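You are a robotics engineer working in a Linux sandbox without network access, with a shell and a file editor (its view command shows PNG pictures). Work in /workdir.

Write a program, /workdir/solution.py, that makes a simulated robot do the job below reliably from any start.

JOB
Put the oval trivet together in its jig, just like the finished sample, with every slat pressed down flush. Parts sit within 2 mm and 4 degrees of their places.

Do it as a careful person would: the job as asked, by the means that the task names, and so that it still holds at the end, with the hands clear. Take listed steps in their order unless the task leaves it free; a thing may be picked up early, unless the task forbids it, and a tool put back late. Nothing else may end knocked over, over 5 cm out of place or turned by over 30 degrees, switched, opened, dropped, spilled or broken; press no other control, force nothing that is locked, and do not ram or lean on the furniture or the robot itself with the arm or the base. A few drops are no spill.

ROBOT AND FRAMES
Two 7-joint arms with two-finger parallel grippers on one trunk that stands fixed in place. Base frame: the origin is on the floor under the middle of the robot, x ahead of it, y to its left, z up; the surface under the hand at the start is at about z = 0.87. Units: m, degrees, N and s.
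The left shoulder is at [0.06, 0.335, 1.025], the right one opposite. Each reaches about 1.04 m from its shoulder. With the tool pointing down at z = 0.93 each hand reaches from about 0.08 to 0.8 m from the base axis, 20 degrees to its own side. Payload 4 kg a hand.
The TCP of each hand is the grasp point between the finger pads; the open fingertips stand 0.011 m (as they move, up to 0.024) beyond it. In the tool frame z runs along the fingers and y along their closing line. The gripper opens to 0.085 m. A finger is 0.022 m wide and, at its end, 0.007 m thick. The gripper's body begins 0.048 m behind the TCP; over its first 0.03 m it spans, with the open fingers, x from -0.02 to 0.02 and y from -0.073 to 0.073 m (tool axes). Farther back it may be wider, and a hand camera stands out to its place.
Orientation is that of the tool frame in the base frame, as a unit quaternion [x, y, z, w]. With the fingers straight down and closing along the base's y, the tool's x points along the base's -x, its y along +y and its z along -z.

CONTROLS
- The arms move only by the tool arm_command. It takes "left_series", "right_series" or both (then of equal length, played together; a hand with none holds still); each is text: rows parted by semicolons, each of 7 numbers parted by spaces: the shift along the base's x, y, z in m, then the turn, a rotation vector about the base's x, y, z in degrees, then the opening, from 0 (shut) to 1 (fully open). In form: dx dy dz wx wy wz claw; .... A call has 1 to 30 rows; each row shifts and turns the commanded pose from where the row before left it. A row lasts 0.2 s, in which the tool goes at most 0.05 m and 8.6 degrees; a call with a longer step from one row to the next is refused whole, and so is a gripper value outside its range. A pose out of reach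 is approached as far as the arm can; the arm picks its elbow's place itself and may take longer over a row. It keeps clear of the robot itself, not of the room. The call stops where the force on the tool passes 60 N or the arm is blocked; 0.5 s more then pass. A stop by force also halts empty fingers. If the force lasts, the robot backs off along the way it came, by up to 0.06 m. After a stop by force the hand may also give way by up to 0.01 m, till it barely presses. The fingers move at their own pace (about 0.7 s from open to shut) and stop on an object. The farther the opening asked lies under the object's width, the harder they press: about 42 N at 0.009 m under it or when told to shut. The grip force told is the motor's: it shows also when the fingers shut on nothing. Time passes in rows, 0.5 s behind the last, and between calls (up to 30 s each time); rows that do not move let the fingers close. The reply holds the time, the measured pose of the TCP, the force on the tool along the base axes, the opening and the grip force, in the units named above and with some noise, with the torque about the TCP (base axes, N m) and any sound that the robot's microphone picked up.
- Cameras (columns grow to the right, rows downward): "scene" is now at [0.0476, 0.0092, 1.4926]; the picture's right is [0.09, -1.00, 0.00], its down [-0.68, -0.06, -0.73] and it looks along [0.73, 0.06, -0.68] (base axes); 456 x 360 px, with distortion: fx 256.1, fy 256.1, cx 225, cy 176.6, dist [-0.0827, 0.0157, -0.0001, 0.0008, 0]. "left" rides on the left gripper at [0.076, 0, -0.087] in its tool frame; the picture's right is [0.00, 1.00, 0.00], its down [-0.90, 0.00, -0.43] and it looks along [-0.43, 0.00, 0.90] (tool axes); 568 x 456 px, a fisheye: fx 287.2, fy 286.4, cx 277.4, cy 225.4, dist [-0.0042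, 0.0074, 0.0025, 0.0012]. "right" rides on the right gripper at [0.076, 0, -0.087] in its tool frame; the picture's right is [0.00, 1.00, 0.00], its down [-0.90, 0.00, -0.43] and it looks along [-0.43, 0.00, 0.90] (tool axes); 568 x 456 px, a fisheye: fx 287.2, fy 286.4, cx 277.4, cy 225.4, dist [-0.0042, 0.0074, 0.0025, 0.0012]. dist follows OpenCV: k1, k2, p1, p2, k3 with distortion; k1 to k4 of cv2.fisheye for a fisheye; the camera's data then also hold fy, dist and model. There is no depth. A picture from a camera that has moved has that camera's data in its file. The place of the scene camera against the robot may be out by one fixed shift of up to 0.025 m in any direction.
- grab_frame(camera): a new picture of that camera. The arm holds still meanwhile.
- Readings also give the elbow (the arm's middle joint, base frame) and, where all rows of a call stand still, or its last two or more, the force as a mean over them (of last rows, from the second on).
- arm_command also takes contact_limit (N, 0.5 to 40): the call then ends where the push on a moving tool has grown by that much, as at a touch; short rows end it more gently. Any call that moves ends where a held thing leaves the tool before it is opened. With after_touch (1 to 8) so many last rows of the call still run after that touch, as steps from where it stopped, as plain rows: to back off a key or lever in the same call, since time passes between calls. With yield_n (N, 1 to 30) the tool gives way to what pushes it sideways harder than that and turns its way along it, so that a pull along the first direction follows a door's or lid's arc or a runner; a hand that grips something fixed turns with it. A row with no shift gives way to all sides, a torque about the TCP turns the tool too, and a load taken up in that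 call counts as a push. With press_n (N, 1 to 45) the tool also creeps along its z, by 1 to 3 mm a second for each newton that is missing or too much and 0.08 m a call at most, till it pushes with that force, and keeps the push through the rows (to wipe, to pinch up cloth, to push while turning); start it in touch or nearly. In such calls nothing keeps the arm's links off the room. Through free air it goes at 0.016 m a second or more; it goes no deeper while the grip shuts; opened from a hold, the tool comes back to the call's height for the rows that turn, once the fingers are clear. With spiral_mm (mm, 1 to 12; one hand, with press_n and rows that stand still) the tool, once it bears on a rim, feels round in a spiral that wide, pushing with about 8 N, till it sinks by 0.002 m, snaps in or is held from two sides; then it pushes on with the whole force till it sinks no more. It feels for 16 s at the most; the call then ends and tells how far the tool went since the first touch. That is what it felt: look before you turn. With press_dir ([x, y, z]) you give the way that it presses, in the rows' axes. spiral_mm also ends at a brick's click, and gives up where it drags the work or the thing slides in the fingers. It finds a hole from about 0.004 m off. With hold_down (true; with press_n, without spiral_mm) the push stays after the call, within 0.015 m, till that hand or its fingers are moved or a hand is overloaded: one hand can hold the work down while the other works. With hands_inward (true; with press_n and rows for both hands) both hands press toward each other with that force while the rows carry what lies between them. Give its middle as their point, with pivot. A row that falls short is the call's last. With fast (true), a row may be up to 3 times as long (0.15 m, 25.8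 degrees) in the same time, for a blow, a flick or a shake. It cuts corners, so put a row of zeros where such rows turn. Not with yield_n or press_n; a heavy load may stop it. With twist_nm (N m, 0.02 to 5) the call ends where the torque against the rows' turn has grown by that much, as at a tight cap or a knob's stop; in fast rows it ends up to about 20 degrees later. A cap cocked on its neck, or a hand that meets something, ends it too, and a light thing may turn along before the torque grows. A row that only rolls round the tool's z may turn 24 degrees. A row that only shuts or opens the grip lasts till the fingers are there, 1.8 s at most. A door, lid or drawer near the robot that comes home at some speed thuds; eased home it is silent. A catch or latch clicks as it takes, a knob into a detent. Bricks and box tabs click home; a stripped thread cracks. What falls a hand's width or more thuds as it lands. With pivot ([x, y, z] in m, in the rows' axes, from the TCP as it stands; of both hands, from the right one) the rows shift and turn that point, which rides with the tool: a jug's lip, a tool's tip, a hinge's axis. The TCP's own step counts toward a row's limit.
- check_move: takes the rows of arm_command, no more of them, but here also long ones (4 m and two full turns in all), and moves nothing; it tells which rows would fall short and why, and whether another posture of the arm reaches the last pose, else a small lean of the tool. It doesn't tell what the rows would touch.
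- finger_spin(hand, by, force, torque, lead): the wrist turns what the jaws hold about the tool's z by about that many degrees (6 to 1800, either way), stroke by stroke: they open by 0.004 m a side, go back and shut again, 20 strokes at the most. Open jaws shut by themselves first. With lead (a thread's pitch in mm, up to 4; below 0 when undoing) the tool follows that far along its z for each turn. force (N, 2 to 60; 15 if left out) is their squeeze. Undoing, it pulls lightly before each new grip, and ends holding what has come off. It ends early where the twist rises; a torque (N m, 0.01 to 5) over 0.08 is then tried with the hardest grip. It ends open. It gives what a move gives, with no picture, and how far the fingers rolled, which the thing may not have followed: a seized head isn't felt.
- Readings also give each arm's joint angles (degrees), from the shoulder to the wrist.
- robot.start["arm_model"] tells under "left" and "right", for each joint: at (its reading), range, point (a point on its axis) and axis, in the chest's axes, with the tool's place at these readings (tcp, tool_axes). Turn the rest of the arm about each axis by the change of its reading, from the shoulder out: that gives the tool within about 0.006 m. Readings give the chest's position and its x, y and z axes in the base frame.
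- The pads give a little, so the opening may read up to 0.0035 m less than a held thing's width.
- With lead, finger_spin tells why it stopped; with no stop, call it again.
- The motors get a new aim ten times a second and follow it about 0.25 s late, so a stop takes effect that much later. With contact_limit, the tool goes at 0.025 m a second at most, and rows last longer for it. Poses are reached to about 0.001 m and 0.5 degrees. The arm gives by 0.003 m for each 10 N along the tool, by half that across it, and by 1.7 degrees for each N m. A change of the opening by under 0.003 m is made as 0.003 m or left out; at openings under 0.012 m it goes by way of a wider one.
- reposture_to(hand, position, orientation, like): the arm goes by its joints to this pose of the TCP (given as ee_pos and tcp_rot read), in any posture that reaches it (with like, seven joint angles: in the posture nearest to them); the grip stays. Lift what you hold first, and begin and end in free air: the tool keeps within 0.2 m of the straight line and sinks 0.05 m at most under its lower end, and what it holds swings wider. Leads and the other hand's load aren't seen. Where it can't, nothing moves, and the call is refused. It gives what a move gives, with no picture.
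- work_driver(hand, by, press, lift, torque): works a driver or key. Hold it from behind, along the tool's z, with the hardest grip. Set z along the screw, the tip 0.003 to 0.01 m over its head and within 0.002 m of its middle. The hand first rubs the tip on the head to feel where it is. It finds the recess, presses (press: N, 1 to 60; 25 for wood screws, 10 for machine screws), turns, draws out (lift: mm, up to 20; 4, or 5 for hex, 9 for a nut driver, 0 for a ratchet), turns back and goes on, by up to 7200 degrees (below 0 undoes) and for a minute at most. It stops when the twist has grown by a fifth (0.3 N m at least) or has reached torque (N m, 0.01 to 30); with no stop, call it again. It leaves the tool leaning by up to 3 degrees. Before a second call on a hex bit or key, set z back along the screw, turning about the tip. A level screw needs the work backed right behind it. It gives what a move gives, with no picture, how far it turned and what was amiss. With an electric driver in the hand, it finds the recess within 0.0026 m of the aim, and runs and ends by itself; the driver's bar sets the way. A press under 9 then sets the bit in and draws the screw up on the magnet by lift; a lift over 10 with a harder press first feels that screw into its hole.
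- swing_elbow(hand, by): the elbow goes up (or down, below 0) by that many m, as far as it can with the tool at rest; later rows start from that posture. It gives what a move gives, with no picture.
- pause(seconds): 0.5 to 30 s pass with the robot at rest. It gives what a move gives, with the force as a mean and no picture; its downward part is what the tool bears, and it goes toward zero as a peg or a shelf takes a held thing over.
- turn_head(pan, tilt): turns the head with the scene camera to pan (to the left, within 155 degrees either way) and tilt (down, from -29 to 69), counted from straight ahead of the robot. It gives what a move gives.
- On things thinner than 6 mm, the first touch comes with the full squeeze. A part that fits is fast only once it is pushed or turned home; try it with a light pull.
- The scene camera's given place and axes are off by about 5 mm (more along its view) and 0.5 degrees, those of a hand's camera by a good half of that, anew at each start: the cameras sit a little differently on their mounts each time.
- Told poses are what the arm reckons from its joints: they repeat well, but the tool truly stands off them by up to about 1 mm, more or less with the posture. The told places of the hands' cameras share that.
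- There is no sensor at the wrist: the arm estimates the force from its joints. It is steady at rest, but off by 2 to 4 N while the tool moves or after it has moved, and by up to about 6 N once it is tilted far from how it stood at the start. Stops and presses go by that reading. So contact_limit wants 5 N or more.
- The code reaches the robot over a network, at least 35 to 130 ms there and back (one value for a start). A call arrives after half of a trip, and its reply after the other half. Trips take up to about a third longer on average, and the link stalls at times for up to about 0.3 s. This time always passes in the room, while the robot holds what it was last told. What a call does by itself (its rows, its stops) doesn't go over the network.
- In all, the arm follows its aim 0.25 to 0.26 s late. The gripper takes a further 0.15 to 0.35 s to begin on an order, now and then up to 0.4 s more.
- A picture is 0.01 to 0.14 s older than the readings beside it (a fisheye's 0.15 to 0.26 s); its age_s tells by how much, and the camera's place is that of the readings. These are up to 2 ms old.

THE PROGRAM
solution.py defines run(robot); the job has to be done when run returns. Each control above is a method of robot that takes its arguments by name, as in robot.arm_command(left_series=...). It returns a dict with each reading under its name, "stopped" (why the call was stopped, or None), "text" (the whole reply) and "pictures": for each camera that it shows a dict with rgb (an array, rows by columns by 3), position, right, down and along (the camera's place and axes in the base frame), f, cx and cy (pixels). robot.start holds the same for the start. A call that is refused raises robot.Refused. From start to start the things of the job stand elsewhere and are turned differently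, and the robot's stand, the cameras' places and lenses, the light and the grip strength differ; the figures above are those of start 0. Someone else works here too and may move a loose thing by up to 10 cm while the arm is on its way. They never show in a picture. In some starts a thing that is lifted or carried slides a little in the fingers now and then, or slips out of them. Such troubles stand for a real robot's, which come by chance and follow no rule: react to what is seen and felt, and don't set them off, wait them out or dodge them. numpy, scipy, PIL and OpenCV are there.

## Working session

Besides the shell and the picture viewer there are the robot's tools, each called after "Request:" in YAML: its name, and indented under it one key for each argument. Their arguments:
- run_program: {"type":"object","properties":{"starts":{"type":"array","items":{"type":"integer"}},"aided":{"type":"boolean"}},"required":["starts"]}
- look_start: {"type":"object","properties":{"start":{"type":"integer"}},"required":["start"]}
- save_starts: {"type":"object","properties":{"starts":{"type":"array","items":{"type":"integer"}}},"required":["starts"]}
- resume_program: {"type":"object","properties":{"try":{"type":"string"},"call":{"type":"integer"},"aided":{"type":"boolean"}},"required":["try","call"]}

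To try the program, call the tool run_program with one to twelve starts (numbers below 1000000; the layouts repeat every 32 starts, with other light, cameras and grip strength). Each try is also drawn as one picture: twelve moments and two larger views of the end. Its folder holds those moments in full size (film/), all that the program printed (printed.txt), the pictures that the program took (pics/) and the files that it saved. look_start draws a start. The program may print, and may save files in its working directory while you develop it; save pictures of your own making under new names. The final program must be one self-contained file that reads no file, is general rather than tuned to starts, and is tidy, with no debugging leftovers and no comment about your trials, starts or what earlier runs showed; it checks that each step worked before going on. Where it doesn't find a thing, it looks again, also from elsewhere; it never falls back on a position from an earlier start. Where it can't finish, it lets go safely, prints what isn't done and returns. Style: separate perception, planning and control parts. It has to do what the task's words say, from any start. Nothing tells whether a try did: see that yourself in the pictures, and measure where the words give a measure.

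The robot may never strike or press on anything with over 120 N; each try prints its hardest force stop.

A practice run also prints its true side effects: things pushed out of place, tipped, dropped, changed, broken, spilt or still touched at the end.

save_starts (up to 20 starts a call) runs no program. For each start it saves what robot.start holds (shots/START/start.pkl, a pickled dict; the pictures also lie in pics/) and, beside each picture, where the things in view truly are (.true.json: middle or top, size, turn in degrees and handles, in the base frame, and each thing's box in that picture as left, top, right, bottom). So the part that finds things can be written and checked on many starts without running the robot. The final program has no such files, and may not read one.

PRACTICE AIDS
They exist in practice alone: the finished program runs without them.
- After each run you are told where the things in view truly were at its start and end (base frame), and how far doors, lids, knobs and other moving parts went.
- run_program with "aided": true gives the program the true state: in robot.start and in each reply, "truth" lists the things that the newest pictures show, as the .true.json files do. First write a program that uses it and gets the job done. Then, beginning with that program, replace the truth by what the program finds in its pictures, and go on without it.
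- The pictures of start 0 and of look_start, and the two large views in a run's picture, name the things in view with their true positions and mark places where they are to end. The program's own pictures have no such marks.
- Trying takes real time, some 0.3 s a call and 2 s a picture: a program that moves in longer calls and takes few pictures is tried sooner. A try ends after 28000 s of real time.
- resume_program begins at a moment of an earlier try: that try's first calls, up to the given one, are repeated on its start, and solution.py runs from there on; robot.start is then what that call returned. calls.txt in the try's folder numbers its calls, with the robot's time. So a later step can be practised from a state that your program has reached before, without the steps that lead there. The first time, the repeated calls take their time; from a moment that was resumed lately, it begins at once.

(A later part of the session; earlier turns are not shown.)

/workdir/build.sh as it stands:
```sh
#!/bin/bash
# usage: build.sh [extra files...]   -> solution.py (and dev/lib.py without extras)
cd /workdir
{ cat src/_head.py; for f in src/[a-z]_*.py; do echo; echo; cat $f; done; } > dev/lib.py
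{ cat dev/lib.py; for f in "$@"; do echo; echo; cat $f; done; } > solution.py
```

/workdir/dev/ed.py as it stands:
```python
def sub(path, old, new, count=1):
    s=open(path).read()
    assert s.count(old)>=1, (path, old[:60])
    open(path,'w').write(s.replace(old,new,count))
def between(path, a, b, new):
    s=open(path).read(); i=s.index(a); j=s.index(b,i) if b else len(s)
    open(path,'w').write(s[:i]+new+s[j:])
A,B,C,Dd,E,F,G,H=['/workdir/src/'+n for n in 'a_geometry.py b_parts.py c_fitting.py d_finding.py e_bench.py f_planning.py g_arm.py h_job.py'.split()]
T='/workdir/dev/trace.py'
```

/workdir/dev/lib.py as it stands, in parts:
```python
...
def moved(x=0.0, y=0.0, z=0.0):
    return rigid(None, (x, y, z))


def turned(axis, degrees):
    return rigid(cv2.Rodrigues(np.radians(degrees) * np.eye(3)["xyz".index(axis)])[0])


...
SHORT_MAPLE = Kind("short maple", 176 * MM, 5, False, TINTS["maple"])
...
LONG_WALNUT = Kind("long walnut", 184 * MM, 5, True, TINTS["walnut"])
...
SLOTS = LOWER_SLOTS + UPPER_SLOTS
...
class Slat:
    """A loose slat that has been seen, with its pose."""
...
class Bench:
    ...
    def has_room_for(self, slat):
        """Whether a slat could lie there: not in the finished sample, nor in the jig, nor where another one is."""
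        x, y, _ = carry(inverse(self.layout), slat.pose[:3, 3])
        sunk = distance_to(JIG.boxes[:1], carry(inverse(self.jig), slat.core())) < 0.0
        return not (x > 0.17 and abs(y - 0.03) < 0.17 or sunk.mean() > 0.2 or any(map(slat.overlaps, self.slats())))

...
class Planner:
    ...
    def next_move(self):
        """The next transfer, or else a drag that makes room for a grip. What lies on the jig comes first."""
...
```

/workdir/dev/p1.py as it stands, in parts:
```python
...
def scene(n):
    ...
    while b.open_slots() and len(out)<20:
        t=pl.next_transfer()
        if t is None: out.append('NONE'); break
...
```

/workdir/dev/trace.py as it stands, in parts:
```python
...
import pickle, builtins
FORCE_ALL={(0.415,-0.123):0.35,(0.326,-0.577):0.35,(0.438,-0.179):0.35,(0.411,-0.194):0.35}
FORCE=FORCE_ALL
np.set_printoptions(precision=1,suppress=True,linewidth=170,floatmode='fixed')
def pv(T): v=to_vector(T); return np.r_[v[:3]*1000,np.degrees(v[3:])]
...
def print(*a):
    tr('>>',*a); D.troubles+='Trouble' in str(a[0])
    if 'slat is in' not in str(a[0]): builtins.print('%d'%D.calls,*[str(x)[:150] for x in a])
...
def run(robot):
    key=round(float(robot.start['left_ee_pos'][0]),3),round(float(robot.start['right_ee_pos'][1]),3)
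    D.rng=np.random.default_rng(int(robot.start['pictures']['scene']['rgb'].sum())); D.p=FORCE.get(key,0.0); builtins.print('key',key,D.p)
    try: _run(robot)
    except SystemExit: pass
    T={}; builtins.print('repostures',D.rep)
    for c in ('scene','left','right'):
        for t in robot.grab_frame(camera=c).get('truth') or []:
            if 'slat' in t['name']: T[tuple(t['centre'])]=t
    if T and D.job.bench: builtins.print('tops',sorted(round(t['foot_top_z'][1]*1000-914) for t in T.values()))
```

```bash
cd /workdir/dev; sed -i 's/pl.next_transfer()/pl.next_move()/' p1.py; cat > p3.py <<'E'
from p1 import *
b,pl=scene(6); b.filled=SLOTS[:4]
b.loose=[s for s in b.loose if s.kind.upper]+[Slat(SHORT_MAPLE,moved(.564,.101,.902)@turned('z',90)@turned('x',180))]
for i in range(3):
    t0=time.time(); m=pl.next_move(); print(type(m).__name__,time.time()-t0)
    if isinstance(m,Drag): print(m.cost,m.hand,m.shift,m.tool[:3,3],m.key); pl.failures[m.key]+=1
print(b.has_room_for(Slat(LONG_WALNUT,moved(.676,.104,.882)@turned('z',91))))
E
python3 p3.py; python3 p1.py 0 6 12 15; python3 - <<'E'
from ed import *
sub(T,"D.p=FORCE.get(key,0.0)","D.p=FORCE")
between(T,'FORCE_ALL','np.set_printoptions','FORCE=0.35\n')
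E
cd ..; ./build.sh dev/trace.py
```

```text
Drag 9.76005744934082
13.85 right [-0.025  0.     0.   ] [0.561 0.105 0.94 ] (<lib.Kind object at 0x7f2d68e4b770>, np.float64(-1.0), np.float64(0.0), np.float64(0.0), np.float64(11.0), np.float64(2.0))
NoneType 19.008156538009644
NoneType 17.819154024124146
False
0 [0.66 0.05] 12 0.4s 
6 [0.61 0.1 ] 12 0.4s 
12 [ 0.71 -0.05] 12 1.8s lm/l t-17 l45 r0 o26 c1.3 | lm/l t17 l25 r12 o26 c1.5 | sm*/l t17 l25 r0 o26 c4.3 | sm/l t-51 l63 r0 o26 c3.6
15 [0.66 0.  ] 12 0.6s lm/l t17 l25 r12 o26 c1.5
```

Request:
run_program:
  starts: [6,1,2,5,7,13,14,10]
  aided: true

```text
start 6: the program ran to its end; ended at 3124 s after 1404 calls; force stops 1, the hardest at 60 N; side effects: none; picture: runs/020_start6/film.png
truly, at the start (base frame, m): short maple trivet slat middle [0.473, 0.482, 0.891], turned 49.0 degrees; purpleheart trivet slat middle [0.563, 0.405, 0.891], turned -90.0 degrees; long maple trivet slat middle [0.615, 0.405, 0.891], turned -90.0 degrees; short maple trivet slat middle [0.752, 0.419, 0.891], turned -93.0 degrees; long maple trivet slat middle [0.695, 0.457, 0.891], turned 90.0 degrees; long walnut trivet slat middle [0.615, -0.079, 0.891], turned 0.0 degrees; short walnut trivet slat middle [0.555, -0.119, 0.891], turned -2.0 degrees; cherry trivet slat middle [0.615, -0.163, 0.891], turned 0.0 degrees; padauk trivet slat middle [0.615, -0.205, 0.891], turned 0.0 degrees; short walnut trivet slat middle [0.615, -0.247, 0.891], turned 0.0 degrees; long walnut trivet slat middle [0.615, -0.289, 0.891], turned 0.0 degrees; cherry trivet slat middle [0.615, -0.331, 0.891], turned 0.0 degrees; wooden mallet middle [0.648, -0.41, 0.89], turned -88.0 degrees; trivet jig middle [0.61, 0.1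, 0.884], turned -90.0 degrees
truly, at the end (base frame, m): short maple trivet slat middle [0.672, 0.102, 0.902], turned -88.0 degrees; purpleheart trivet slat middle [0.604, 0.099, 0.902], turned -88.0 degrees; long maple trivet slat middle [0.638, 0.101, 0.902], turned -88.0 degrees; short maple trivet slat middle [0.536, 0.097, 0.902], turned -88.0 degrees; long maple trivet slat middle [0.571, 0.098, 0.902], turned 92.0 degrees; long walnut trivet slat middle [0.606, 0.065, 0.903], turned 2.0 degrees; short walnut trivet slat middle [0.608, -0.002, 0.902], turned 2.0 degrees; cherry trivet slat middle [0.613, -0.212, 0.891], turned -7.0 degrees; padauk trivet slat middle [0.462, 0.105, 0.876], turned 96.0 degrees; short walnut trivet slat middle [0.616, -0.251, 0.89], turned 0.0 degrees; long walnut trivet slat middle [0.603, 0.133, 0.903], turned 2.0 degrees; cherry trivet slat middle [0.607, 0.031, 0.903], turned 2.0 degrees; first trivet parts board middle [0.592, 0.404, 0.877], turned -91.0 degrees; second trivet parts board middle [0.615, -0.205, 0.877], turned -90.0 degrees; wooden mallet middle [0.648, -0.41, 0.89], turned -88.0 degrees; trivet jig middle [0.604, 0.099, 0.884], turned -88.0 degrees
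truly, parts that move: standing dowel slides from 0 (shut) to 21 (open) mm: 0 at the start, 0 to 0 on the way, 0 at the end
key (0.326, -0.577) 0.35
168 Trouble: forced drop.
190 Trouble: the long maple slat is not between the fingers.
212 Trouble: the jig is not where it was.
247 Trouble: forced drop.
272 Trouble: forced drop.
294 Trouble: the right arm fell short of its pose.
317 Trouble: the long maple slat is not between the fingers.
415 Trouble: forced drop.
506 Trouble: forced drop.
528 Trouble: the left arm was stopped: stopped in row 4 (left hand): the force on the tool changed by as much as was asked; the commanded pose now lies on
549 Trouble: the left arm was stopped: stopped in row 4 (left hand): the force on the tool changed by as much as was asked; the commanded pose now lies on
601 Trouble: forced drop.
638 Trouble: the long maple slat is not between the fingers.
687 Trouble: the long maple slat is not where it was.
748 Trouble: the long maple slat is not between the fingers.
827 Trouble: forced drop.
889 Trouble: forced drop.
993 Trouble: forced drop.
1158 Trouble: forced drop.
1267 Trouble: the cherry slat is not where it was.
1343 Trouble: forced drop.
1364 Trouble: forced drop.
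1385 Trouble: forced drop.
CAP
repostures 135
tops [-32, -13, -10, 0, 0, 0, 0, 0, 1, 1, 1, 1]

start 1: the program ran to its end; ended at 2574 s after 1286 calls; force stops 0; side effects: none; picture: runs/020_start1/film.png
truly, at the start (base frame, m): short maple trivet slat middle [0.493, 0.432, 0.891], turned -94.0 degrees; purpleheart trivet slat middle [0.565, 0.366, 0.891], turned -89.0 degrees; long maple trivet slat middle [0.617, 0.366, 0.891], turned -89.0 degrees; short maple trivet slat middle [0.669, 0.367, 0.891], turned -89.0 degrees; long maple trivet slat middle [0.744, 0.445, 0.891], turned 97.0 degrees; long walnut trivet slat middle [0.615, -0.129, 0.891], turned 0.0 degrees; short walnut trivet slat middle [0.532, -0.165, 0.891], turned -10.0 degrees; cherry trivet slat middle [0.615, -0.213, 0.891], turned 0.0 degrees; padauk trivet slat middle [0.615, -0.255, 0.891], turned 0.0 degrees; short walnut trivet slat middle [0.615, -0.297, 0.891], turned 0.0 degrees; long walnut trivet slat middle [0.615, -0.339, 0.891], turned 0.0 degrees; cherry trivet slat middle [0.615, -0.381, 0.891], turned 0.0 degrees; second trivet parts board middle [0.615, -0.255, 0.877], turned -90.0 degrees; trivet jig middle [0.61, 0.05, 0.884], turned -90.0 degrees; first trivet parts board middle [0.617, 0.366, 0.877], turned -89.0 degrees
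truly, at the end (base frame, m): short maple trivet slat middle [0.678, 0.05, 0.902], turned 90.0 degrees; purpleheart trivet slat middle [0.61, 0.05, 0.902], turned -90.0 degrees; long maple trivet slat middle [0.576, 0.05, 0.902], turned -90.0 degrees; short maple trivet slat middle [0.542, 0.05, 0.902], turned -90.0 degrees; long maple trivet slat middle [0.644, 0.05, 0.902], turned -90.0 degrees; long walnut trivet slat middle [0.61, 0.016, 0.902], turned 0.0 degrees; short walnut trivet slat middle [0.61, -0.052, 0.902], turned 0.0 degrees; cherry trivet slat middle [0.61, 0.118, 0.902], turned 0.0 degrees; padauk trivet slat middle [0.61, 0.05, 0.902], turned 0.0 degrees; short walnut trivet slat middle [0.61, 0.152, 0.902], turned 0.0 degrees; long walnut trivet slat middle [0.61, 0.084, 0.902], turned 0.0 degrees; cherry trivet slat middle [0.61, -0.018, 0.902], turned 0.0 degrees; first trivet parts board middle [0.617, 0.366, 0.877], turned -89.0 degrees; wooden mallet middle [0.648, -0.46, 0.89], turned -88.0 degrees; second trivet parts board middle [0.61, -0.25, 0.877], turned -92.0 degrees; glue bottle middle [0.82, 0.7, 0.959], turned -70.0 degrees
truly, parts that move: standing dowel slides from 0 (shut) to 21 (open) mm: 0 at the start, 0 to 0 on the way, 0 at the end
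key (0.376, -0.116) 0.35
137 Trouble: forced drop.
170 Trouble: forced drop.
195 Trouble: the left arm was stopped: stopped in row 5 (left hand): the held thing left the tool; the commanded pose is now the measured one.
299 Trouble: forced drop.
321 Trouble: forced drop.
553 Trouble: forced drop.
688 Trouble: the right arm was stopped: stopped in row 8 (right hand): the held thing left the tool; the commanded pose is now the measured one.
757 Trouble: forced drop.
841 Trouble: the cherry slat does not go into its slot.
877 Trouble: forced drop.
954 Trouble: the cherry slat does not go into its slot.
986 Trouble: forced drop.
1011 Trouble: forced drop.
1085 Trouble: forced drop.
1283 The trivet is together.
repostures 136
tops [0, 0, 0, 0, 0, 0, 0, 0, 0, 0, 0]

start 2: the program ran to its end; ended at 2079 s after 1104 calls; force stops 0; side effects: none; picture: runs/020_start2/film.png
truly, at the start (base frame, m): short maple trivet slat middle [0.529, 0.407, 0.891], turned -90.0 degrees; purpleheart trivet slat middle [0.581, 0.407, 0.891], turned -90.0 degrees; long maple trivet slat middle [0.633, 0.406, 0.891], turned -90.0 degrees; short maple trivet slat middle [0.685, 0.406, 0.891], turned -90.0 degrees; long maple trivet slat middle [0.737, 0.405, 0.891], turned -90.0 degrees; long walnut trivet slat middle [0.665, -0.079, 0.891], turned 0.0 degrees; short walnut trivet slat middle [0.665, -0.121, 0.891], turned 0.0 degrees; cherry trivet slat middle [0.665, -0.163, 0.891], turned 0.0 degrees; padauk trivet slat middle [0.665, -0.205, 0.891], turned 0.0 degrees; short walnut trivet slat middle [0.665, -0.247, 0.891], turned 0.0 degrees; long walnut trivet slat middle [0.665, -0.289, 0.891], turned 0.0 degrees; cherry trivet slat middle [0.793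, -0.142, 0.891], turned -96.0 degrees; first trivet parts board middle [0.633, 0.406, 0.877], turned -90.0 degrees; trivet jig middle [0.66, 0.1, 0.884], turned -90.0 degrees; wooden mallet middle [0.698, -0.41, 0.89], turned -88.0 degrees
truly, at the end (base frame, m): short maple trivet slat middle [0.593, 0.101, 0.902], turned -90.0 degrees; purpleheart trivet slat middle [0.661, 0.101, 0.902], turned -90.0 degrees; long maple trivet slat middle [0.627, 0.101, 0.902], turned 90.0 degrees; short maple trivet slat middle [0.728, 0.101, 0.902], turned 90.0 degrees; long maple trivet slat middle [0.694, 0.101, 0.902], turned 90.0 degrees; long walnut trivet slat middle [0.66, 0.067, 0.902], turned 0.0 degrees; short walnut trivet slat middle [0.661, 0.203, 0.902], turned 0.0 degrees; cherry trivet slat middle [0.66, 0.033, 0.902], turned 0.0 degrees; padauk trivet slat middle [0.661, 0.101, 0.902], turned 0.0 degrees; short walnut trivet slat middle [0.66, -0.001, 0.902], turned 0.0 degrees; long walnut trivet slat middle [0.661, 0.135, 0.902], turned 0.0 degrees; cherry trivet slat middle [0.661, 0.169, 0.902], turned 180.0 degrees; first trivet parts board middle [0.601, 0.411, 0.877], turned -93.0 degrees; wooden mallet middle [0.698, -0.41, 0.89], turned -88.0 degrees; second trivet parts board middle [0.666, -0.197, 0.877], turned -90.0 degrees
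truly, parts that move: standing dowel slides from 0 (shut) to 21 (open) mm: 0 at the start, 0 to 0 on the way, 0 at the end
key (0.394, -0.594) 0.35
196 Trouble: the left arm was stopped: stopped in row 5 (left hand): the held thing left the tool; the commanded pose is now the measured one.
214 Trouble: the purpleheart slat is not where it was.
237 Trouble: forced drop.
286 Trouble: the long maple slat is not where it was.
305 Trouble: forced drop.
328 Trouble: forced drop.
349 Trouble: the left arm was stopped: stopped in row 5 (left hand): the force on the tool changed by as much as was asked; the commanded pose now lies on
375 Trouble: forced drop.
509 Trouble: the right arm was stopped: stopped in row 7 (right hand): the held thing left the tool; the commanded pose is now the measured one.
682 Trouble: forced drop.
760 Trouble: forced drop.
783 Trouble: forced drop.
859 Trouble: the left arm was stopped: stopped in row 4 (left hand): the held thing left the tool; the commanded pose is now the measured one.
881 Trouble: the left arm fell short of its pose.
903 Trouble: the left arm fell short of its pose.
1101 The trivet is together.
repostures 95
tops [0, 0, 0, 0, 0, 0, 0, 0, 0, 0, 0]

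start 5: the program ran to its end; ended at 1465 s after 780 calls; force stops 0; side effects: none; picture: runs/020_start5/film.png
truly, at the start (base frame, m): short maple trivet slat middle [0.489, 0.252, 0.891], turned -90.0 degrees; purpleheart trivet slat middle [0.541, 0.253, 0.891], turned -90.0 degrees; long maple trivet slat middle [0.593, 0.253, 0.891], turned -90.0 degrees; short maple trivet slat middle [0.645, 0.253, 0.891], turned -90.0 degrees; long maple trivet slat middle [0.697, 0.253, 0.891], turned -90.0 degrees; long walnut trivet slat middle [0.615, -0.229, 0.891], turned 0.0 degrees; short walnut trivet slat middle [0.615, -0.271, 0.891], turned 0.0 degrees; cherry trivet slat middle [0.615, -0.313, 0.891], turned 0.0 degrees; padauk trivet slat middle [0.615, -0.355, 0.891], turned 0.0 degrees; short walnut trivet slat middle [0.615, -0.397, 0.891], turned 0.0 degrees; long walnut trivet slat middle [0.615, -0.439, 0.891], turned 0.0 degrees; cherry trivet slat middle [0.615, -0.481, 0.891], turned 0.0 degrees; first trivet parts board middle [0.593, 0.253, 0.877], turned -90.0 degrees; trivet jig middle [0.61, -0.05, 0.884], turned -90.0 degrees
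truly, at the end (base frame, m): short maple trivet slat middle [0.678, -0.05, 0.902], turned -90.0 degrees; purpleheart trivet slat middle [0.61, -0.05, 0.902], turned -90.0 degrees; long maple trivet slat middle [0.644, -0.05, 0.902], turned -90.0 degrees; short maple trivet slat middle [0.542, -0.05, 0.902], turned -90.0 degrees; long maple trivet slat middle [0.576, -0.05, 0.902], turned -90.0 degrees; long walnut trivet slat middle [0.61, -0.084, 0.902], turned 0.0 degrees; short walnut trivet slat middle [0.61, -0.152, 0.902], turned 0.0 degrees; cherry trivet slat middle [0.61, 0.018, 0.902], turned 0.0 degrees; padauk trivet slat middle [0.61, -0.05, 0.902], turned 0.0 degrees; short walnut trivet slat middle [0.61, 0.052, 0.902], turned 0.0 degrees; long walnut trivet slat middle [0.61, -0.016, 0.902], turned 0.0 degrees; cherry trivet slat middle [0.61, -0.118, 0.902], turned 0.0 degrees; second trivet parts board middle [0.615, -0.354, 0.877], turned -90.0 degrees; wooden mallet middle [0.648, -0.56, 0.89], turned -88.0 degrees; first trivet parts board middle [0.593, 0.253, 0.877], turned -90.0 degrees; glue bottle middle [0.82, 0.6, 0.959], turned -70.0 degrees
truly, parts that move: standing dowel slides from 0 (shut) to 21 (open) mm: 0 at the start, 0 to 0 on the way, 0 at the end
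key (0.352, -0.147) 0.35
160 Trouble: forced drop.
189 Trouble: forced drop.
217 Trouble: forced drop.
541 Trouble: forced drop.
777 The trivet is together.
repostures 53
tops [0, 0, 0, 0, 0, 0, 0, 0, 0, 0, 0]

start 7: the program ran to its end; ended at 1836 s after 973 calls; force stops 0; side effects: none; picture: runs/020_start7/film.png
truly, at the start (base frame, m): short maple trivet slat middle [0.487, 0.319, 0.891], turned -100.0 degrees; purpleheart trivet slat middle [0.538, 0.311, 0.891], turned -100.0 degrees; long maple trivet slat middle [0.59, 0.302, 0.891], turned -100.0 degrees; short maple trivet slat middle [0.641, 0.293, 0.891], turned -100.0 degrees; long maple trivet slat middle [0.689, 0.363, 0.891], turned 78.0 degrees; long walnut trivet slat middle [0.615, -0.229, 0.891], turned 0.0 degrees; short walnut trivet slat middle [0.615, -0.271, 0.891], turned 0.0 degrees; cherry trivet slat middle [0.615, -0.313, 0.891], turned 0.0 degrees; padauk trivet slat middle [0.615, -0.355, 0.891], turned 0.0 degrees; short walnut trivet slat middle [0.615, -0.397, 0.891], turned 0.0 degrees; long walnut trivet slat middle [0.615, -0.439, 0.891], turned 0.0 degrees; cherry trivet slat middle [0.615, -0.481, 0.891], turned 0.0 degrees; first trivet parts board middle [0.59, 0.302, 0.877], turned -100.0 degrees; trivet jig middle [0.61, -0.05, 0.884], turned -90.0 degrees; second trivet parts board middle [0.615, -0.355, 0.877], turned -90.0 degrees
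truly, at the end (base frame, m): short maple trivet slat middle [0.678, -0.05, 0.902], turned 90.0 degrees; purpleheart trivet slat middle [0.61, -0.05, 0.902], turned 90.0 degrees; long maple trivet slat middle [0.576, -0.05, 0.902], turned 90.0 degrees; short maple trivet slat middle [0.542, -0.05, 0.902], turned -90.0 degrees; long maple trivet slat middle [0.644, -0.05, 0.902], turned 90.0 degrees; long walnut trivet slat middle [0.61, -0.016, 0.902], turned 0.0 degrees; short walnut trivet slat middle [0.61, -0.152, 0.902], turned 0.0 degrees; cherry trivet slat middle [0.61, -0.118, 0.902], turned 0.0 degrees; padauk trivet slat middle [0.61, -0.05, 0.902], turned -180.0 degrees; short walnut trivet slat middle [0.61, 0.052, 0.902], turned 0.0 degrees; long walnut trivet slat middle [0.61, -0.084, 0.902], turned 0.0 degrees; cherry trivet slat middle [0.61, 0.018, 0.902], turned 0.0 degrees; second trivet parts board middle [0.612, -0.35, 0.877], turned -91.0 degrees; first trivet parts board middle [0.589, 0.302, 0.877], turned -100.0 degrees; wooden mallet middle [0.648, -0.56, 0.89], turned -88.0 degrees; glue bottle middle [0.82, 0.6, 0.959], turned -70.0 degrees
truly, parts that move: standing dowel slides from 0 (shut) to 21 (open) mm: 0 at the start, 0 to 0 on the way, 0 at the end
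key (0.44, -0.186) 0.35
96 Trouble: forced drop.
241 Trouble: the left arm was stopped: stopped (left hand): the held thing left the tool; the commanded pose is now the measured one.
329 Trouble: forced drop.
350 Trouble: forced drop.
402 Trouble: forced drop.
498 Trouble: forced drop.
521 Trouble: forced drop.
580 Trouble: forced drop.
779 Trouble: forced drop.
970 The trivet is together.
repostures 88
tops [0, 0, 0, 0, 0, 0, 0, 0, 0, 0, 0]

start 13: the program ran to its end; ended at 3142 s after 1404 calls; force stops 0; side effects: none; picture: runs/020_start13/film.png
truly, at the start (base frame, m): short maple trivet slat middle [0.49, 0.313, 0.891], turned -92.0 degrees; purpleheart trivet slat middle [0.542, 0.311, 0.891], turned -92.0 degrees; long maple trivet slat middle [0.594, 0.309, 0.891], turned -92.0 degrees; short maple trivet slat middle [0.646, 0.307, 0.891], turned -92.0 degrees; long maple trivet slat middle [0.698, 0.305, 0.891], turned -92.0 degrees; long walnut trivet slat middle [0.615, -0.179, 0.891], turned 0.0 degrees; short walnut trivet slat middle [0.615, -0.221, 0.891], turned 0.0 degrees; cherry trivet slat middle [0.615, -0.263, 0.891], turned 0.0 degrees; padauk trivet slat middle [0.615, -0.305, 0.891], turned 0.0 degrees; short walnut trivet slat middle [0.615, -0.347, 0.891], turned 0.0 degrees; long walnut trivet slat middle [0.615, -0.389, 0.891], turned 0.0 degrees; cherry trivet slat middle [0.615, -0.431, 0.891], turned 0.0 degrees; first trivet parts board middle [0.594, 0.309, 0.877], turned -92.0 degrees; trivet jig middle [0.61, 0.0, 0.884], turned -90.0 degrees
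truly, at the end (base frame, m): short maple trivet slat middle [0.547, 0.02, 0.907], turned 84.0 degrees; purpleheart trivet slat middle [0.615, 0.013, 0.902], turned -96.0 degrees; long maple trivet slat middle [0.582, 0.017, 0.902], turned -96.0 degrees; short maple trivet slat middle [0.683, 0.006, 0.902], turned 84.0 degrees; long maple trivet slat middle [0.649, 0.01, 0.902], turned 84.0 degrees; long walnut trivet slat middle [0.444, -0.015, 0.899], turned 98.0 degrees; short walnut trivet slat middle [0.615, -0.221, 0.891], turned 0.0 degrees; cherry trivet slat middle [0.615, -0.263, 0.891], turned 0.0 degrees; padauk trivet slat middle [0.48, 0.047, 0.905], turned 174.0 degrees; short walnut trivet slat middle [0.615, -0.347, 0.891], turned 0.0 degrees; long walnut trivet slat middle [0.617, 0.065, 0.929], turned -1.0 degrees; cherry trivet slat middle [0.615, -0.431, 0.891], turned 0.0 degrees; second trivet parts board middle [0.615, -0.305, 0.877], turned -90.0 degrees; wooden mallet middle [0.648, -0.51, 0.89], turned -88.0 degrees; trivet jig middle [0.615, 0.013, 0.884], turned -96.0 degrees; first trivet parts board middle [0.594, 0.309, 0.877], turned -92.0 degrees
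truly, parts that move: standing dowel slides from 0 (shut) to 21 (open) mm: 0 at the start, 0 to 0 on the way, 0 at the end
key (0.346, -0.566) 0.35
277 Trouble: forced drop.
302 Trouble: the right arm was stopped: stopped in row 2 (right hand): the held thing left the tool; the commanded pose is now the measured one.
348 Trouble: the jig is not where it was.
383 Trouble: the short maple slat is not where it was.
466 Trouble: the padauk slat is not where it was.
489 Trouble: the right arm was stopped: stopped in row 5 (right hand): the held thing left the tool; the commanded pose is now the measured one.
676 Trouble: forced drop.
785 Trouble: forced drop.
850 Trouble: the padauk slat is not where it was.
882 Trouble: the left arm was stopped: stopped in row 5 (left hand): the held thing left the tool; the commanded pose is now the measured one.
936 Trouble: the long walnut slat is not between the fingers.
993 Trouble: the left arm was stopped: stopped in row 6 (left hand): the held thing left the tool; the commanded pose is now the measured one.
1036 Trouble: forced drop.
1141 Trouble: the jig is not where it was.
1269 Trouble: the right arm was stopped: stopped in row 3 (right hand): the force on the tool changed by as much as was asked; the commanded pose now lies 
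1382 Trouble: forced drop.
CAP
repostures 95
tops [-11, -11, -11, -11, 0, 0, 0, 1, 9, 15, 27, 34]

start 14: the program ran to its end; ended at 2909 s after 1404 calls; force stops 0; side effects: trivet cross0 is still touched; picture: runs/020_start14/film.png
truly, at the start (base frame, m): short maple trivet slat middle [0.542, 0.331, 0.891], turned 98.0 degrees; purpleheart trivet slat middle [0.612, 0.377, 0.891], turned -94.0 degrees; long maple trivet slat middle [0.664, 0.373, 0.891], turned -94.0 degrees; short maple trivet slat middle [0.716, 0.37, 0.891], turned -94.0 degrees; long maple trivet slat middle [0.768, 0.366, 0.891], turned -94.0 degrees; long walnut trivet slat middle [0.665, -0.129, 0.891], turned 0.0 degrees; short walnut trivet slat middle [0.788, -0.18, 0.891], turned -176.0 degrees; cherry trivet slat middle [0.665, -0.213, 0.891], turned 0.0 degrees; padauk trivet slat middle [0.665, -0.255, 0.891], turned 0.0 degrees; short walnut trivet slat middle [0.665, -0.297, 0.891], turned 0.0 degrees; long walnut trivet slat middle [0.624, -0.339, 0.891], turned 0.0 degrees; cherry trivet slat middle [0.665, -0.381, 0.891], turned 0.0 degrees; trivet jig middle [0.66, 0.05, 0.884], turned -90.0 degrees; second trivet parts board middle [0.665, -0.255, 0.877], turned -90.0 degrees; first trivet parts board middle [0.664, 0.373, 0.877], turned -94.0 degrees
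truly, at the end (base frame, m): short maple trivet slat middle [0.592, 0.05, 0.902], turned 90.0 degrees; purpleheart trivet slat middle [0.66, 0.05, 0.902], turned 90.0 degrees; long maple trivet slat middle [0.694, 0.05, 0.902], turned 90.0 degrees; short maple trivet slat middle [0.728, 0.05, 0.902], turned 90.0 degrees; long maple trivet slat middle [0.626, 0.05, 0.903], turned -90.0 degrees; long walnut trivet slat middle [0.66, 0.016, 0.902], turned 0.0 degrees; short walnut trivet slat middle [0.66, -0.052, 0.902], turned -180.0 degrees; cherry trivet slat middle [0.66, -0.018, 0.902], turned 0.0 degrees; padauk trivet slat middle [0.66, 0.05, 0.903], turned 180.0 degrees; short walnut trivet slat middle [0.499, 0.05, 0.882], turned 91.0 degrees; long walnut trivet slat middle [0.66, 0.084, 0.903], turned 0.0 degrees; cherry trivet slat middle [0.66, 0.118, 0.903], turned 0.0 degrees; trivet jig middle [0.66, 0.05, 0.884], turned -90.0 degrees; second trivet parts board middle [0.599, -0.271, 0.877], turned -98.0 degrees; wooden mallet middle [0.698, -0.46, 0.89], turned -88.0 degrees; first trivet parts board middle [0.667, 0.403, 0.877], turned -98.0 degrees
truly, parts that move: standing dowel slides from 0 (shut) to 21 (open) mm: 0 at the start, 0 to 0 on the way, 0 at the end
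key (0.407, -0.11) 0.35
220 Trouble: forced drop.
243 Trouble: forced drop.
268 Trouble: the right arm fell short of its pose.
327 Trouble: forced drop.
391 Trouble: forced drop.
409 Trouble: the left arm was stopped: stopped in row 6 (left hand): the force on the tool changed by as much as was asked; the commanded pose now lies on
427 Trouble: the left arm was stopped: stopped in row 5 (left hand): the force on the tool changed by as much as was asked; the commanded pose now lies on
446 Trouble: the left arm fell short of its pose.
493 Trouble: the left arm was stopped: stopped in row 6 (left hand): the force on the tool changed by as much as was asked; the commanded pose now lies on
514 Trouble: the left arm was stopped: stopped in row 6 (left hand): the force on the tool changed by as much as was asked; the commanded pose now lies on
532 Trouble: the left arm was stopped: stopped in row 7 (left hand): the force on the tool changed by as much as was asked; the commanded pose now lies on
584 Trouble: forced drop.
723 Trouble: forced drop.
933 Trouble: forced drop.
992 Trouble: the right arm fell short of its pose.
1030 Trouble: the padauk slat is not where it was.
1072 Trouble: the padauk slat is not between the fingers.
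1093 Trouble: the right arm fell short of its pose.
1292 Trouble: the short walnut slat is not between the fingers.
1369 Trouble: the short walnut slat does not go into its slot.
CAP
repostures 156
tops [-20, 0, 0, 0, 0, 0, 0, 1, 1, 1, 2, 2]

start 10: the program ran to its end; ended at 1948 s after 1006 calls; force stops 0; side effects: none; picture: runs/020_start10/film.png
truly, at the start (base frame, m): short maple trivet slat middle [0.526, 0.467, 0.891], turned 95.0 degrees; purpleheart trivet slat middle [0.607, 0.37, 0.891], turned -93.0 degrees; long maple trivet slat middle [0.659, 0.368, 0.891], turned -93.0 degrees; short maple trivet slat middle [0.711, 0.366, 0.891], turned -93.0 degrees; long maple trivet slat middle [0.8, 0.431, 0.891], turned -95.0 degrees; long walnut trivet slat middle [0.596, -0.127, 0.891], turned -2.0 degrees; short walnut trivet slat middle [0.567, -0.173, 0.891], turned -10.0 degrees; cherry trivet slat middle [0.665, -0.213, 0.891], turned 0.0 degrees; padauk trivet slat middle [0.665, -0.255, 0.891], turned 0.0 degrees; short walnut trivet slat middle [0.665, -0.297, 0.891], turned 0.0 degrees; long walnut trivet slat middle [0.665, -0.339, 0.891], turned 0.0 degrees; cherry trivet slat middle [0.665, -0.381, 0.891], turned 0.0 degrees; trivet jig middle [0.66, 0.05, 0.884], turned -90.0 degrees; first trivet parts board middle [0.659, 0.368, 0.877], turned -93.0 degrees
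truly, at the end (base frame, m): short maple trivet slat middle [0.728, 0.05, 0.902], turned -90.0 degrees; purpleheart trivet slat middle [0.66, 0.05, 0.902], turned 90.0 degrees; long maple trivet slat middle [0.694, 0.05, 0.902], turned 90.0 degrees; short maple trivet slat middle [0.592, 0.05, 0.902], turned -90.0 degrees; long maple trivet slat middle [0.627, 0.05, 0.902], turned -90.0 degrees; long walnut trivet slat middle [0.66, 0.084, 0.902], turned -180.0 degrees; short walnut trivet slat middle [0.66, -0.052, 0.902], turned 0.0 degrees; cherry trivet slat middle [0.66, -0.018, 0.902], turned 0.0 degrees; padauk trivet slat middle [0.66, 0.05, 0.902], turned 0.0 degrees; short walnut trivet slat middle [0.66, 0.152, 0.902], turned 180.0 degrees; long walnut trivet slat middle [0.66, 0.016, 0.902], turned 0.0 degrees; cherry trivet slat middle [0.66, 0.118, 0.902], turned 0.0 degrees; first trivet parts board middle [0.659, 0.368, 0.877], turned -93.0 degrees; wooden mallet middle [0.698, -0.46, 0.89], turned -88.0 degrees; second trivet parts board middle [0.665, -0.255, 0.877], turned -90.0 degrees
truly, parts that move: standing dowel slides from 0 (shut) to 21 (open) mm: 0 at the start, 0 to 0 on the way, 0 at the end
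key (0.375, -0.065) 0.35
138 Trouble: forced drop.
245 Trouble: forced drop.
373 Trouble: forced drop.
435 Trouble: forced drop.
580 Trouble: forced drop.
604 Trouble: forced drop.
627 Trouble: forced drop.
748 Trouble: forced drop.
772 Trouble: forced drop.
795 Trouble: forced drop.
1003 The trivet is together.
repostures 86
tops [0, 0, 0, 0, 0, 0, 0, 0, 0, 0, 0]
```

```bash
cd /workdir; cat > dev/ev.sh <<'E'
#!/bin/bash
# ev.sh run from to : events only
awk -v a=$2 -v b=$3 '$1>=a && $1<=b' /workdir/runs/$1/trace.txt | grep -E "survey|Trouble|==|SHORT|FORCED|confirm|handover|HOME|opening|WIDE|seated . False${4:+|$4}" | grep -v "forced drop" | cut -d' ' -f1,3- | sed -E "s/; the commanded.*//; s/ (True|False) gone \[\]//; s/missing \[\]//; s/the force on the tool changed by as much as was asked/CONTACT/; s/arm was stopped: stopped//; s/\.0\b//g; s/array//; s/ +/ /g; s/\[ /[/g; s/tooth/t/; s/lean/l/; s/roll/r/; s/cost/c/; s/>> Trouble: the/!!/" | cut -c1-175
E
chmod +x dev/ev.sh; dev/ev.sh 020_start2 160 520; echo; dev/ev.sh 020_start2 780 930
```

```text
185 == purpleheart left t 17 l 15 r 0 op 26 c 0.7 from [581.8 407.5 892.6] to 2
191 confirm True (0.90 0.87 203) [-0.3 1.1 -0.3 -0.1 0.4 -0.1] true-est [-0.2 -0.3 -1.4]
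196 !! left in row 5 (left hand): the held thing left the tool
209 survey [623.9 241.5] new ['purpleheart [586 328 890] h90 q0'] 
209 == purpleheart left t 17 l 25 r 0 op 26 c 0.2 from [585.8 327.6 889.9] to 2
214 confirm False (0.49 0.62 256) [-0.3 2.2 -0 0 -0 1.1] true-est [-0.7 -2.4 4.6]
214 !! purpleheart slat is not where it was.
225 survey [585.8 327.6] new ['purpleheart [584 328 890] h88 q0'] 
225 == purpleheart left t 17 l 15 r 0 op 26 c 0.6 from [583.6 327.7 889.9] to 2
230 confirm True (0.69 0.87 208) [0.4 1.3 0.1 -0.2 0.2 -0.1] true-est [-1 -6.6 4.1]
236 FORCED DROP rise 4 8
250 survey [582.3 327.6] True gone ['long maple', 'short maple'] new ['long maple [617 408 891] h88 q0', 'short maple [513 411 891] h88 q0', 'purpleheart [563 331 890] h85 q0'
250 == purpleheart left t 17 l 15 r 0 op 26 c 0.6 from [562.9 330.5 889.8] to 2
253 confirm True (0.71 0.91 208) [-0 0.8 0.1 -0.1 0.1 -0.1] true-est [-0.2 -5.2 3.8]
261 held (0.37 0.32 129) WIDE [2.2 -0.5 0.5 -0.2 -12.6 -0] true-est [-0.4 0.6 -0.8]
283 == long maple left t 17 l 25 r 0 op 26 c 0.2 from [617.2 407.6 891] to 3
286 confirm False (0.30 0.13 188) [1.2 4.7 0 -0 -0 -2] true-est [1.8 16.3 -0]
286 !! long maple slat is not where it was.
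297 survey [617.2 407.6] True gone ['short maple'] new ['long maple [602 411 891] h86 q0', 'short maple [497 417 891] h87 q0'] 
297 == long maple left t 17 l 15 r 0 op 26 c 0.7 from [602 411.2 891] to 3
300 confirm True (0.91 0.86 197) [-0 1.3 0.5 0 0.2 -0] true-est [-1.3 -0.4 -0.5]
304 FORCED DROP rise 5 8
318 survey [600.5 410.9] new ['long maple [602 411 891] h86 q0'] 
318 == long maple left t 17 l 15 r 0 op 26 c 0.7 from [601.7 410.7 891.1] to 3
323 confirm True (0.95 0.90 198) [-0.4 1.4 0.3 0.2 0.2 -0.1] true-est [-0.4 -0.8 -0.4]
327 FORCED DROP rise 1 8
342 survey [600.5 410.5] new ['long maple [633 409 881] h89 q0'] 
342 == long maple left t 17 l 15 r 0 op 26 c 0.7 from [632.8 409.3 880.9] to 3
347 confirm True (0.77 0.97 197) [-0 1.1 0.3 0.2 0.1 -0.1] true-est [-0.4 4.8 3.6]
349 !! left in row 5 (left hand): CONTACT
363 survey [632.8 409.3] new ['long maple [627 410 887] h89 q1'] 
363 == short maple left t 17 l 25 r 0 op 26 c 0.2 from [497.1 417 891] to 4
368 confirm True (0.94 0.87 143) [-1.1 0.7 0.5 0.1 0 -0.2] true-est [0.2 -0.7 -0.5]
374 FORCED DROP carry 4 12
389 survey [592.7 100.2] new ['short maple [527 255 884] h85 q3'] 
389 == short maple left t -17 l 25 r 0 op 38 c 4.3 from [527.4 255.3 884.1] to [450.7 99.9 876]
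394 confirm True (0.94 0.94 190) [0.5 -0.1 1.6 -0.1 -0.2 -0.2] true-est [-0 1.3 -0.1]
398 handover ('0.7', ([380, 100, 950, -23.4, 33.4, -106.1]), 'right', '-51')
423 == short maple right t 17 l 25 r 0 op 26 c 0.1 from [501 99.2 882] to 4
426 confirm True (0.72 0.61 148) [1.7 -0.2 0.2 -0 0.1 -0.1] true-est [0.1 0.3 -0.2]
453 == long maple left t -51 l 35 r 0 op 38 c 5.2 from [627.3 409.7 886.6] to [500.7 99.9 876]
461 confirm True (0.95 0.87 261) [-0.1 -0.4 -1 0.2 -0.1 -0.1] true-est [-0.6 -1.2 0.7]
465 handover ('0.2', ([380, 100, 950, -35.2, 35.2, -84.9]), 'right', '-17')
501 == long maple right t 17 l 25 r 0 op 26 c 0.1 from [500.6 99.8 882] to 3
504 confirm True (0.81 0.74 182) [-2.1 0.5 0.4 0.1 -0.1 0.1] true-est [-0.1 -0.1 -0.4]
509 !! right in row 7 (right hand): the held thing left the tool

782 FORCED DROP rise 0 8
796 survey [665.1 -247.4] new ['short walnut [666 -248 891] h-1 q0'] 
796 == short walnut right t 17 l 35 r 0 op 26 c 0.4 from [666.3 -247.8 891] to 10
799 confirm True (0.88 1.00 76) [-0.5 0 0 0 0 0.1] true-est [-0.8 0.8 -0]
849 == short walnut left t 17 l 35 r 24 op 32 c 3.8 from [668.3 -50.5 882] to 11
853 confirm True (0.78 0.96 97) [0.1 1.4 0.2 0.1 0 0] true-est [-1.4 -0.8 -0.2]
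859 !! left in row 4 (left hand): the held thing left the tool
873 survey [667.3 -42.5] new ['short walnut [668 -51 882] h-0 q0'] 
873 == short walnut left t 17 l 35 r 24 op 32 c 3.8 from [668.2 -51.2 882] to 11
877 confirm True (0.95 0.96 85) [-0.3 0.8 0 0 0 -0.1] true-est [-0.8 -0.7 0]
881 SHORT [676.6 -62.4 908.9] [2.4 -0.3 -4.3 -0.4 0.4 -0.6] slack 47 [51.7, 58.8, 9.2, 49.7, 36.2, 65.6, -53.7]
881 !! left arm fell short of its pose.
895 survey [668.2 -51.2] new ['short walnut [668 -51 882] h0 q0'] 
895 == short walnut left t 17 l 35 r 24 op 32 c 7.4 from [668.1 -50.7 881.5] to 11
899 confirm True (0.89 0.71 90) [0.1 0.9 0.1 -0 0.1 -0.5] true-est [-1.2 -0.3 0.3]
903 SHORT [676.6 -61.7 908.7] [2.8 -0.4 -4 -0.4 -0.1 -0.2] slack 51 [51.4, 58.4, 8.5, 50.4, 37.1, 65.1, -54.1]
903 !! left arm fell short of its pose.
916 survey [668.1 -50.7] new ['short walnut [668 -50 882] h0 q0'] 
916 == short walnut right t -46 l 15 r 24 op 32 c 8.8 from [668.4 -50.4 882] to [500.7 99.9 882]
919 confirm True (0.71 0.54 119) [-1.2 0.3 -0.1 0.1 0 -0.1] true-est [-0.1 0.1 0.2]
```

```bash
cd /workdir; dev/ev.sh 020_start14 215 600 | grep -v "confirm True (0.9"; echo; dev/ev.sh 020_start14 925 1400 | grep -v "confirm True (0.9"
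```

```text
219 FORCED DROP carry 6 12
233 survey [625.8 50.4] new ['long maple [660 126 927] h89 q0'] 
233 == long maple left t 17 l 25 r 0 op 26 c 0.1 from [659.7 126.4 926.8] to 3
242 FORCED DROP carry 2 6
258 survey [626 50.1] new ['long maple [610 58 897] h90 q0'] 
258 == long maple right t 17 l 25 r 0 op 26 c 0.9 from [609.8 58.3 896.8] to 3
264 confirm True (0.82 0.82 98) [-0.2 0.2 0.3 -0 0 0.1] true-est [-0.1 -5.5 5.4]
268 SHORT [599.6 67.9 925.2] [3.4 1.3 -4.5 -0.3 0.5 -0.4] slack 149 [28.3, 37.1, -4, 85.3, -20.3, 29.7, 79]
268 !! right arm fell short of its pose.
283 survey [609.8 58.3] new ['long maple [617 58 906] h90 q3'] 
283 == long maple left t -51 l 25 r 0 op 38 c 4.7 from [617.4 58.4 906.3] to [500.2 50.5 876]
292 handover ('0.2', ([380, 100, 950, -35.2, 35.2, -84.9]), 'right', '-17')
318 == long maple right t 17 l 15 r 0 op 26 c 0.6 from [499.6 50.6 882] to 3
321 confirm True (0.82 0.71 206) [0.6 0.2 0.1 -0.1 0.1 -0.1] true-est [-0.2 0.4 -0.1]
326 FORCED DROP carry 2 7
343 survey [626.4 49.7] new ['long maple [590 50 912] h91 q0'] 
343 == long maple right t -17 l 35 r 0 op 26 c 1 from [589.8 50.2 911.5] to 3
378 == short maple left t 17 l 25 r 0 op 26 c 0.1 from [541.6 331.9 891] to 4
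384 confirm True (0.88 0.82 160) [-0.6 -0.5 0.2 0.1 0.2 -0] true-est [-0.3 0.2 -0.3]
390 FORCED DROP carry 3 11
404 survey [591.9 50.6] new ['short maple [590 208 893] h93 q0'] 
404 == short maple left t 17 l 25 r 0 op 26 c 0.1 from [589.7 207.6 892.8] to 4
407 confirm True (0.75 0.89 166) [-0.1 0.2 -0.2 0.1 -0.1 0.1] true-est [0.3 5.6 4.1]
409 !! left in row 6 (left hand): CONTACT
420 survey [589.7 207.6] new ['short maple [589 208 892] h93 q0'] 
420 == short maple left t 17 l 15 r 0 op 26 c 2.1 from [589.1 207.8 892.3] to 4
425 confirm True (0.79 0.92 164) [-0.1 -0.1 -0.1 -0 -0 -0.1] true-est [0 5.5 4.4]
427 !! left in row 5 (left hand): CONTACT
438 survey [589.1 207.8] new ['short maple [589 208 892] h93 q0'] 
438 == short maple left t -51 l 35 r 0 op 26 c 2.9 from [588.9 207.7 892.3] to 4
442 confirm True (0.78 0.92 167) [-0.2 -0.2 0 0 -0 0] true-est [0.2 5.5 4.2]
446 SHORT [588.1 270.1 913.8] [2.1 0 -4.2 -0.4 0.1 -0.1] slack 72 [-17.6, 45.8, -3.4, 77.9, -39, 76.2, 116.8]
446 !! left arm fell short of its pose.
459 survey [588.9 207.7] new ['short maple [590 205 893] h93 q0'] 
459 == DRAG short maple left [-3.4 59.9 -0] 4.8
488 survey [586.2 264.8] new ['short maple [585 260 887] h93 q0'] 
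488 == short maple left t 51 l 25 r -6 op 26 c 2.9 from [585.4 259.7 887.2] to 4
493 !! left in row 6 (left hand): CONTACT
506 survey [585.4 259.7] new ['short maple [586 260 887] h93 q0'] 
506 == short maple left t 17 l 45 r 0 op 26 c 3.7 from [585.8 259.7 887.2] to 4
512 confirm True (0.76 0.87 127) [-0 -0.4 -0 0 -0 0.1] true-est [-0.6 5.5 3.5]
514 !! left in row 6 (left hand): CONTACT
526 survey [585.8 259.7] new ['short maple [586 260 887] h93 q0'] 
526 == short maple left t -51 l 52 r 0 op 26 c 4.7 from [585.8 259.5 887.1] to 4
530 confirm True (0.79 0.91 164) [-0 -0.1 0.1 0.1 0 0.1] true-est [-0.5 5.2 3.5]
532 !! left in row 7 (left hand): CONTACT
544 survey [585.8 259.5] new ['short maple [586 260 887] h93 q0'] 
544 == DRAG short maple left [-3.4 59.9 -0] 5.1
573 survey [582.6 319.6] new ['short maple [579 299 885] h92 q1'] 
573 == short maple left t -51 l 35 r 0 op 38 c 6.6 from [579.3 298.6 885.5] to [500.2 50.5 876]
578 confirm True (0.87 0.88 174) [-0.3 -0 0.2 -0 -0 -0.1] true-est [-0.3 -0.5 0.5]
582 handover ('1', ([480, 100, 950, 36.6, -52.2, -100.3]), 'right', '-17')
583 FORCED DROP carry 6 14
588 HOME left [-132 9 -160 120 14 28 43]
600 survey [480.6 100.2] new ['short maple [532 177 883] h83 q2'] 
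600 == short maple right t -51 l 25 r 0 op 19 c 5.2 from [531.7 177.4 883.2] to [450.2 50.6 882]

932 FORCED DROP rise 3 8
948 survey [665.2 -296.6] new [] missing ['short walnut']
959 survey [659.8 -279.7] new [] missing ['short walnut']
972 survey [739.6 -399.8] new [] missing ['short walnut']
985 survey [460 -99.5] new ['short walnut [628 -0 894] h180 q3'] 
985 == padauk right t -17 l 25 r 0 op 38 c 4.5 from [667.1 -270.3 891.9] to [500.2 50.5 876]
988 confirm True (0.82 0.91 182) [0.2 0.3 -0.2 -0 0.2 0] true-est [-0.1 0.6 -0.1]
992 SHORT [642.7 -268.5 914.9] [4.3 1.2 -5.3 -0.4 0.4 -0.1] slack 168 [18.4, 29.8, 14.1, 98.2, -3.6, 27.8, -8.7]
992 !! right arm fell short of its pose.
1005 survey [667.1 -270.3] new [] missing ['padauk']
1016 survey [659.8 -279.7] new [] missing ['padauk']
1027 survey [739.6 -399.8] new ['padauk [667 -264 890] h-2 q2'] 
1027 == padauk right t 51 l 15 r 0 op 26 c 6.1 from [666.8 -263.8 889.8] to [500.2 50.5 882]
1030 confirm False (0.58 0.57 158) [-0.1 -0 0.3 0.1 0.1 -0.2] true-est [-0.7 2.2 -0.5]
1030 !! padauk slat is not where it was.
1041 survey [666.8 -263.8] new [] missing ['padauk']
1053 survey [659.8 -279.7] new [] missing ['padauk']
1064 survey [739.6 -399.8] new ['padauk [667 -261 887] h178 q2'] 
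1064 == padauk right t -51 l 35 r 0 op 26 c 6.2 from [666.9 -261.3 887.5] to [500.2 50.5 882]
1067 confirm True (0.60 0.71 172) [-0.1 1.8 -0.3 0.1 -0 -0] true-est [0.8 -6.6 -1.9]
1072 opening 0
1072 !! padauk slat is not between the fingers.
1086 survey [666.9 -256.8] new ['padauk [667 -265 891] h6 q1'] 
1086 == padauk right t 51 l 25 r -6 op 38 c 7 from [667.4 -265.1 891.4] to [500.2 50.5 876]
1089 confirm True (0.76 0.85 108) [0.1 -0.2 -0.2 -0 0.2 -0] true-est [-0.5 -0.3 0.2]
1093 SHORT [711 -264.9 917.2] [2.1 0.7 -2.8 -0.4 0.3 0.1] slack 156 [-5.4, 37.8, -8, 84.7, -14.4, 33.1, 14.4]
1093 !! right arm fell short of its pose.
1106 survey [667.4 -265.1] new ['padauk [667 -265 886] h7 q0'] 
1106 == DRAG padauk right [-168.6 -21.4 0] 4.7
1123 survey [498.6 -286.4] new ['padauk [535 -261 889] h163 q3'] 
1123 == padauk left t -17 l 25 r 0 op 38 c 5.1 from [534.7 -260.9 889.2] to [500.2 50.5 876]
1131 handover ('0.7', ([380, 100, 950, -23.4, 33.4, -106.1]), 'right', '-51')
1159 == padauk left t 17 l 35 r 0 op 26 c 0.8 from [500.7 50.8 882] to 5
1214 survey [662.2 50.3] new [] missing ['short walnut']
1225 survey [660.2 50.3] new [] missing ['short walnut']
1239 survey [460 -99.5] new [] missing ['short walnut']
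1253 survey [460.4 200.5] new [] missing ['short walnut']
1265 survey [659.8 -279.7] new ['short walnut [586 -316 889] h172 q1'] 
1265 == short walnut right t -17 l 25 r 0 op 38 c 4.5 from [586.5 -315.6 889.4] to [500.2 50.5 876]
1268 confirm True (0.61 0.51 105) [-0.5 0 0.6 0 0.1 0] true-est [0.9 0.7 -1]
1272 handover ('0.7', ([380, -100, 950, 23.4, 33.4, 106.1]), 'left', '-46')
1286 opening 0
1292 !! short walnut slat is not between the fingers.
1308 survey [380.3 -99.4] new ['short walnut [373 -77 882] h84 q0'] 
1308 == short walnut left t -17 l 35 r 0 op 26 c 0.8 from [372.8 -76.9 882] to 11
1316 confirm True (0.83 1.00 76) [-0.9 -0.7 -0.2 0 -0 -0.1] 
1329 held (0.67 1.00 43) WIDE [-0.1 0 -0.1 -0 0 -0.1] true-est [-0.4 -0.4 0.1]
1369 !! short walnut slat does not go into its slot.
1394 == short walnut left t 17 l 35 r 0 op 26 c 0.8 from [500.8 50.5 882] to 11
```

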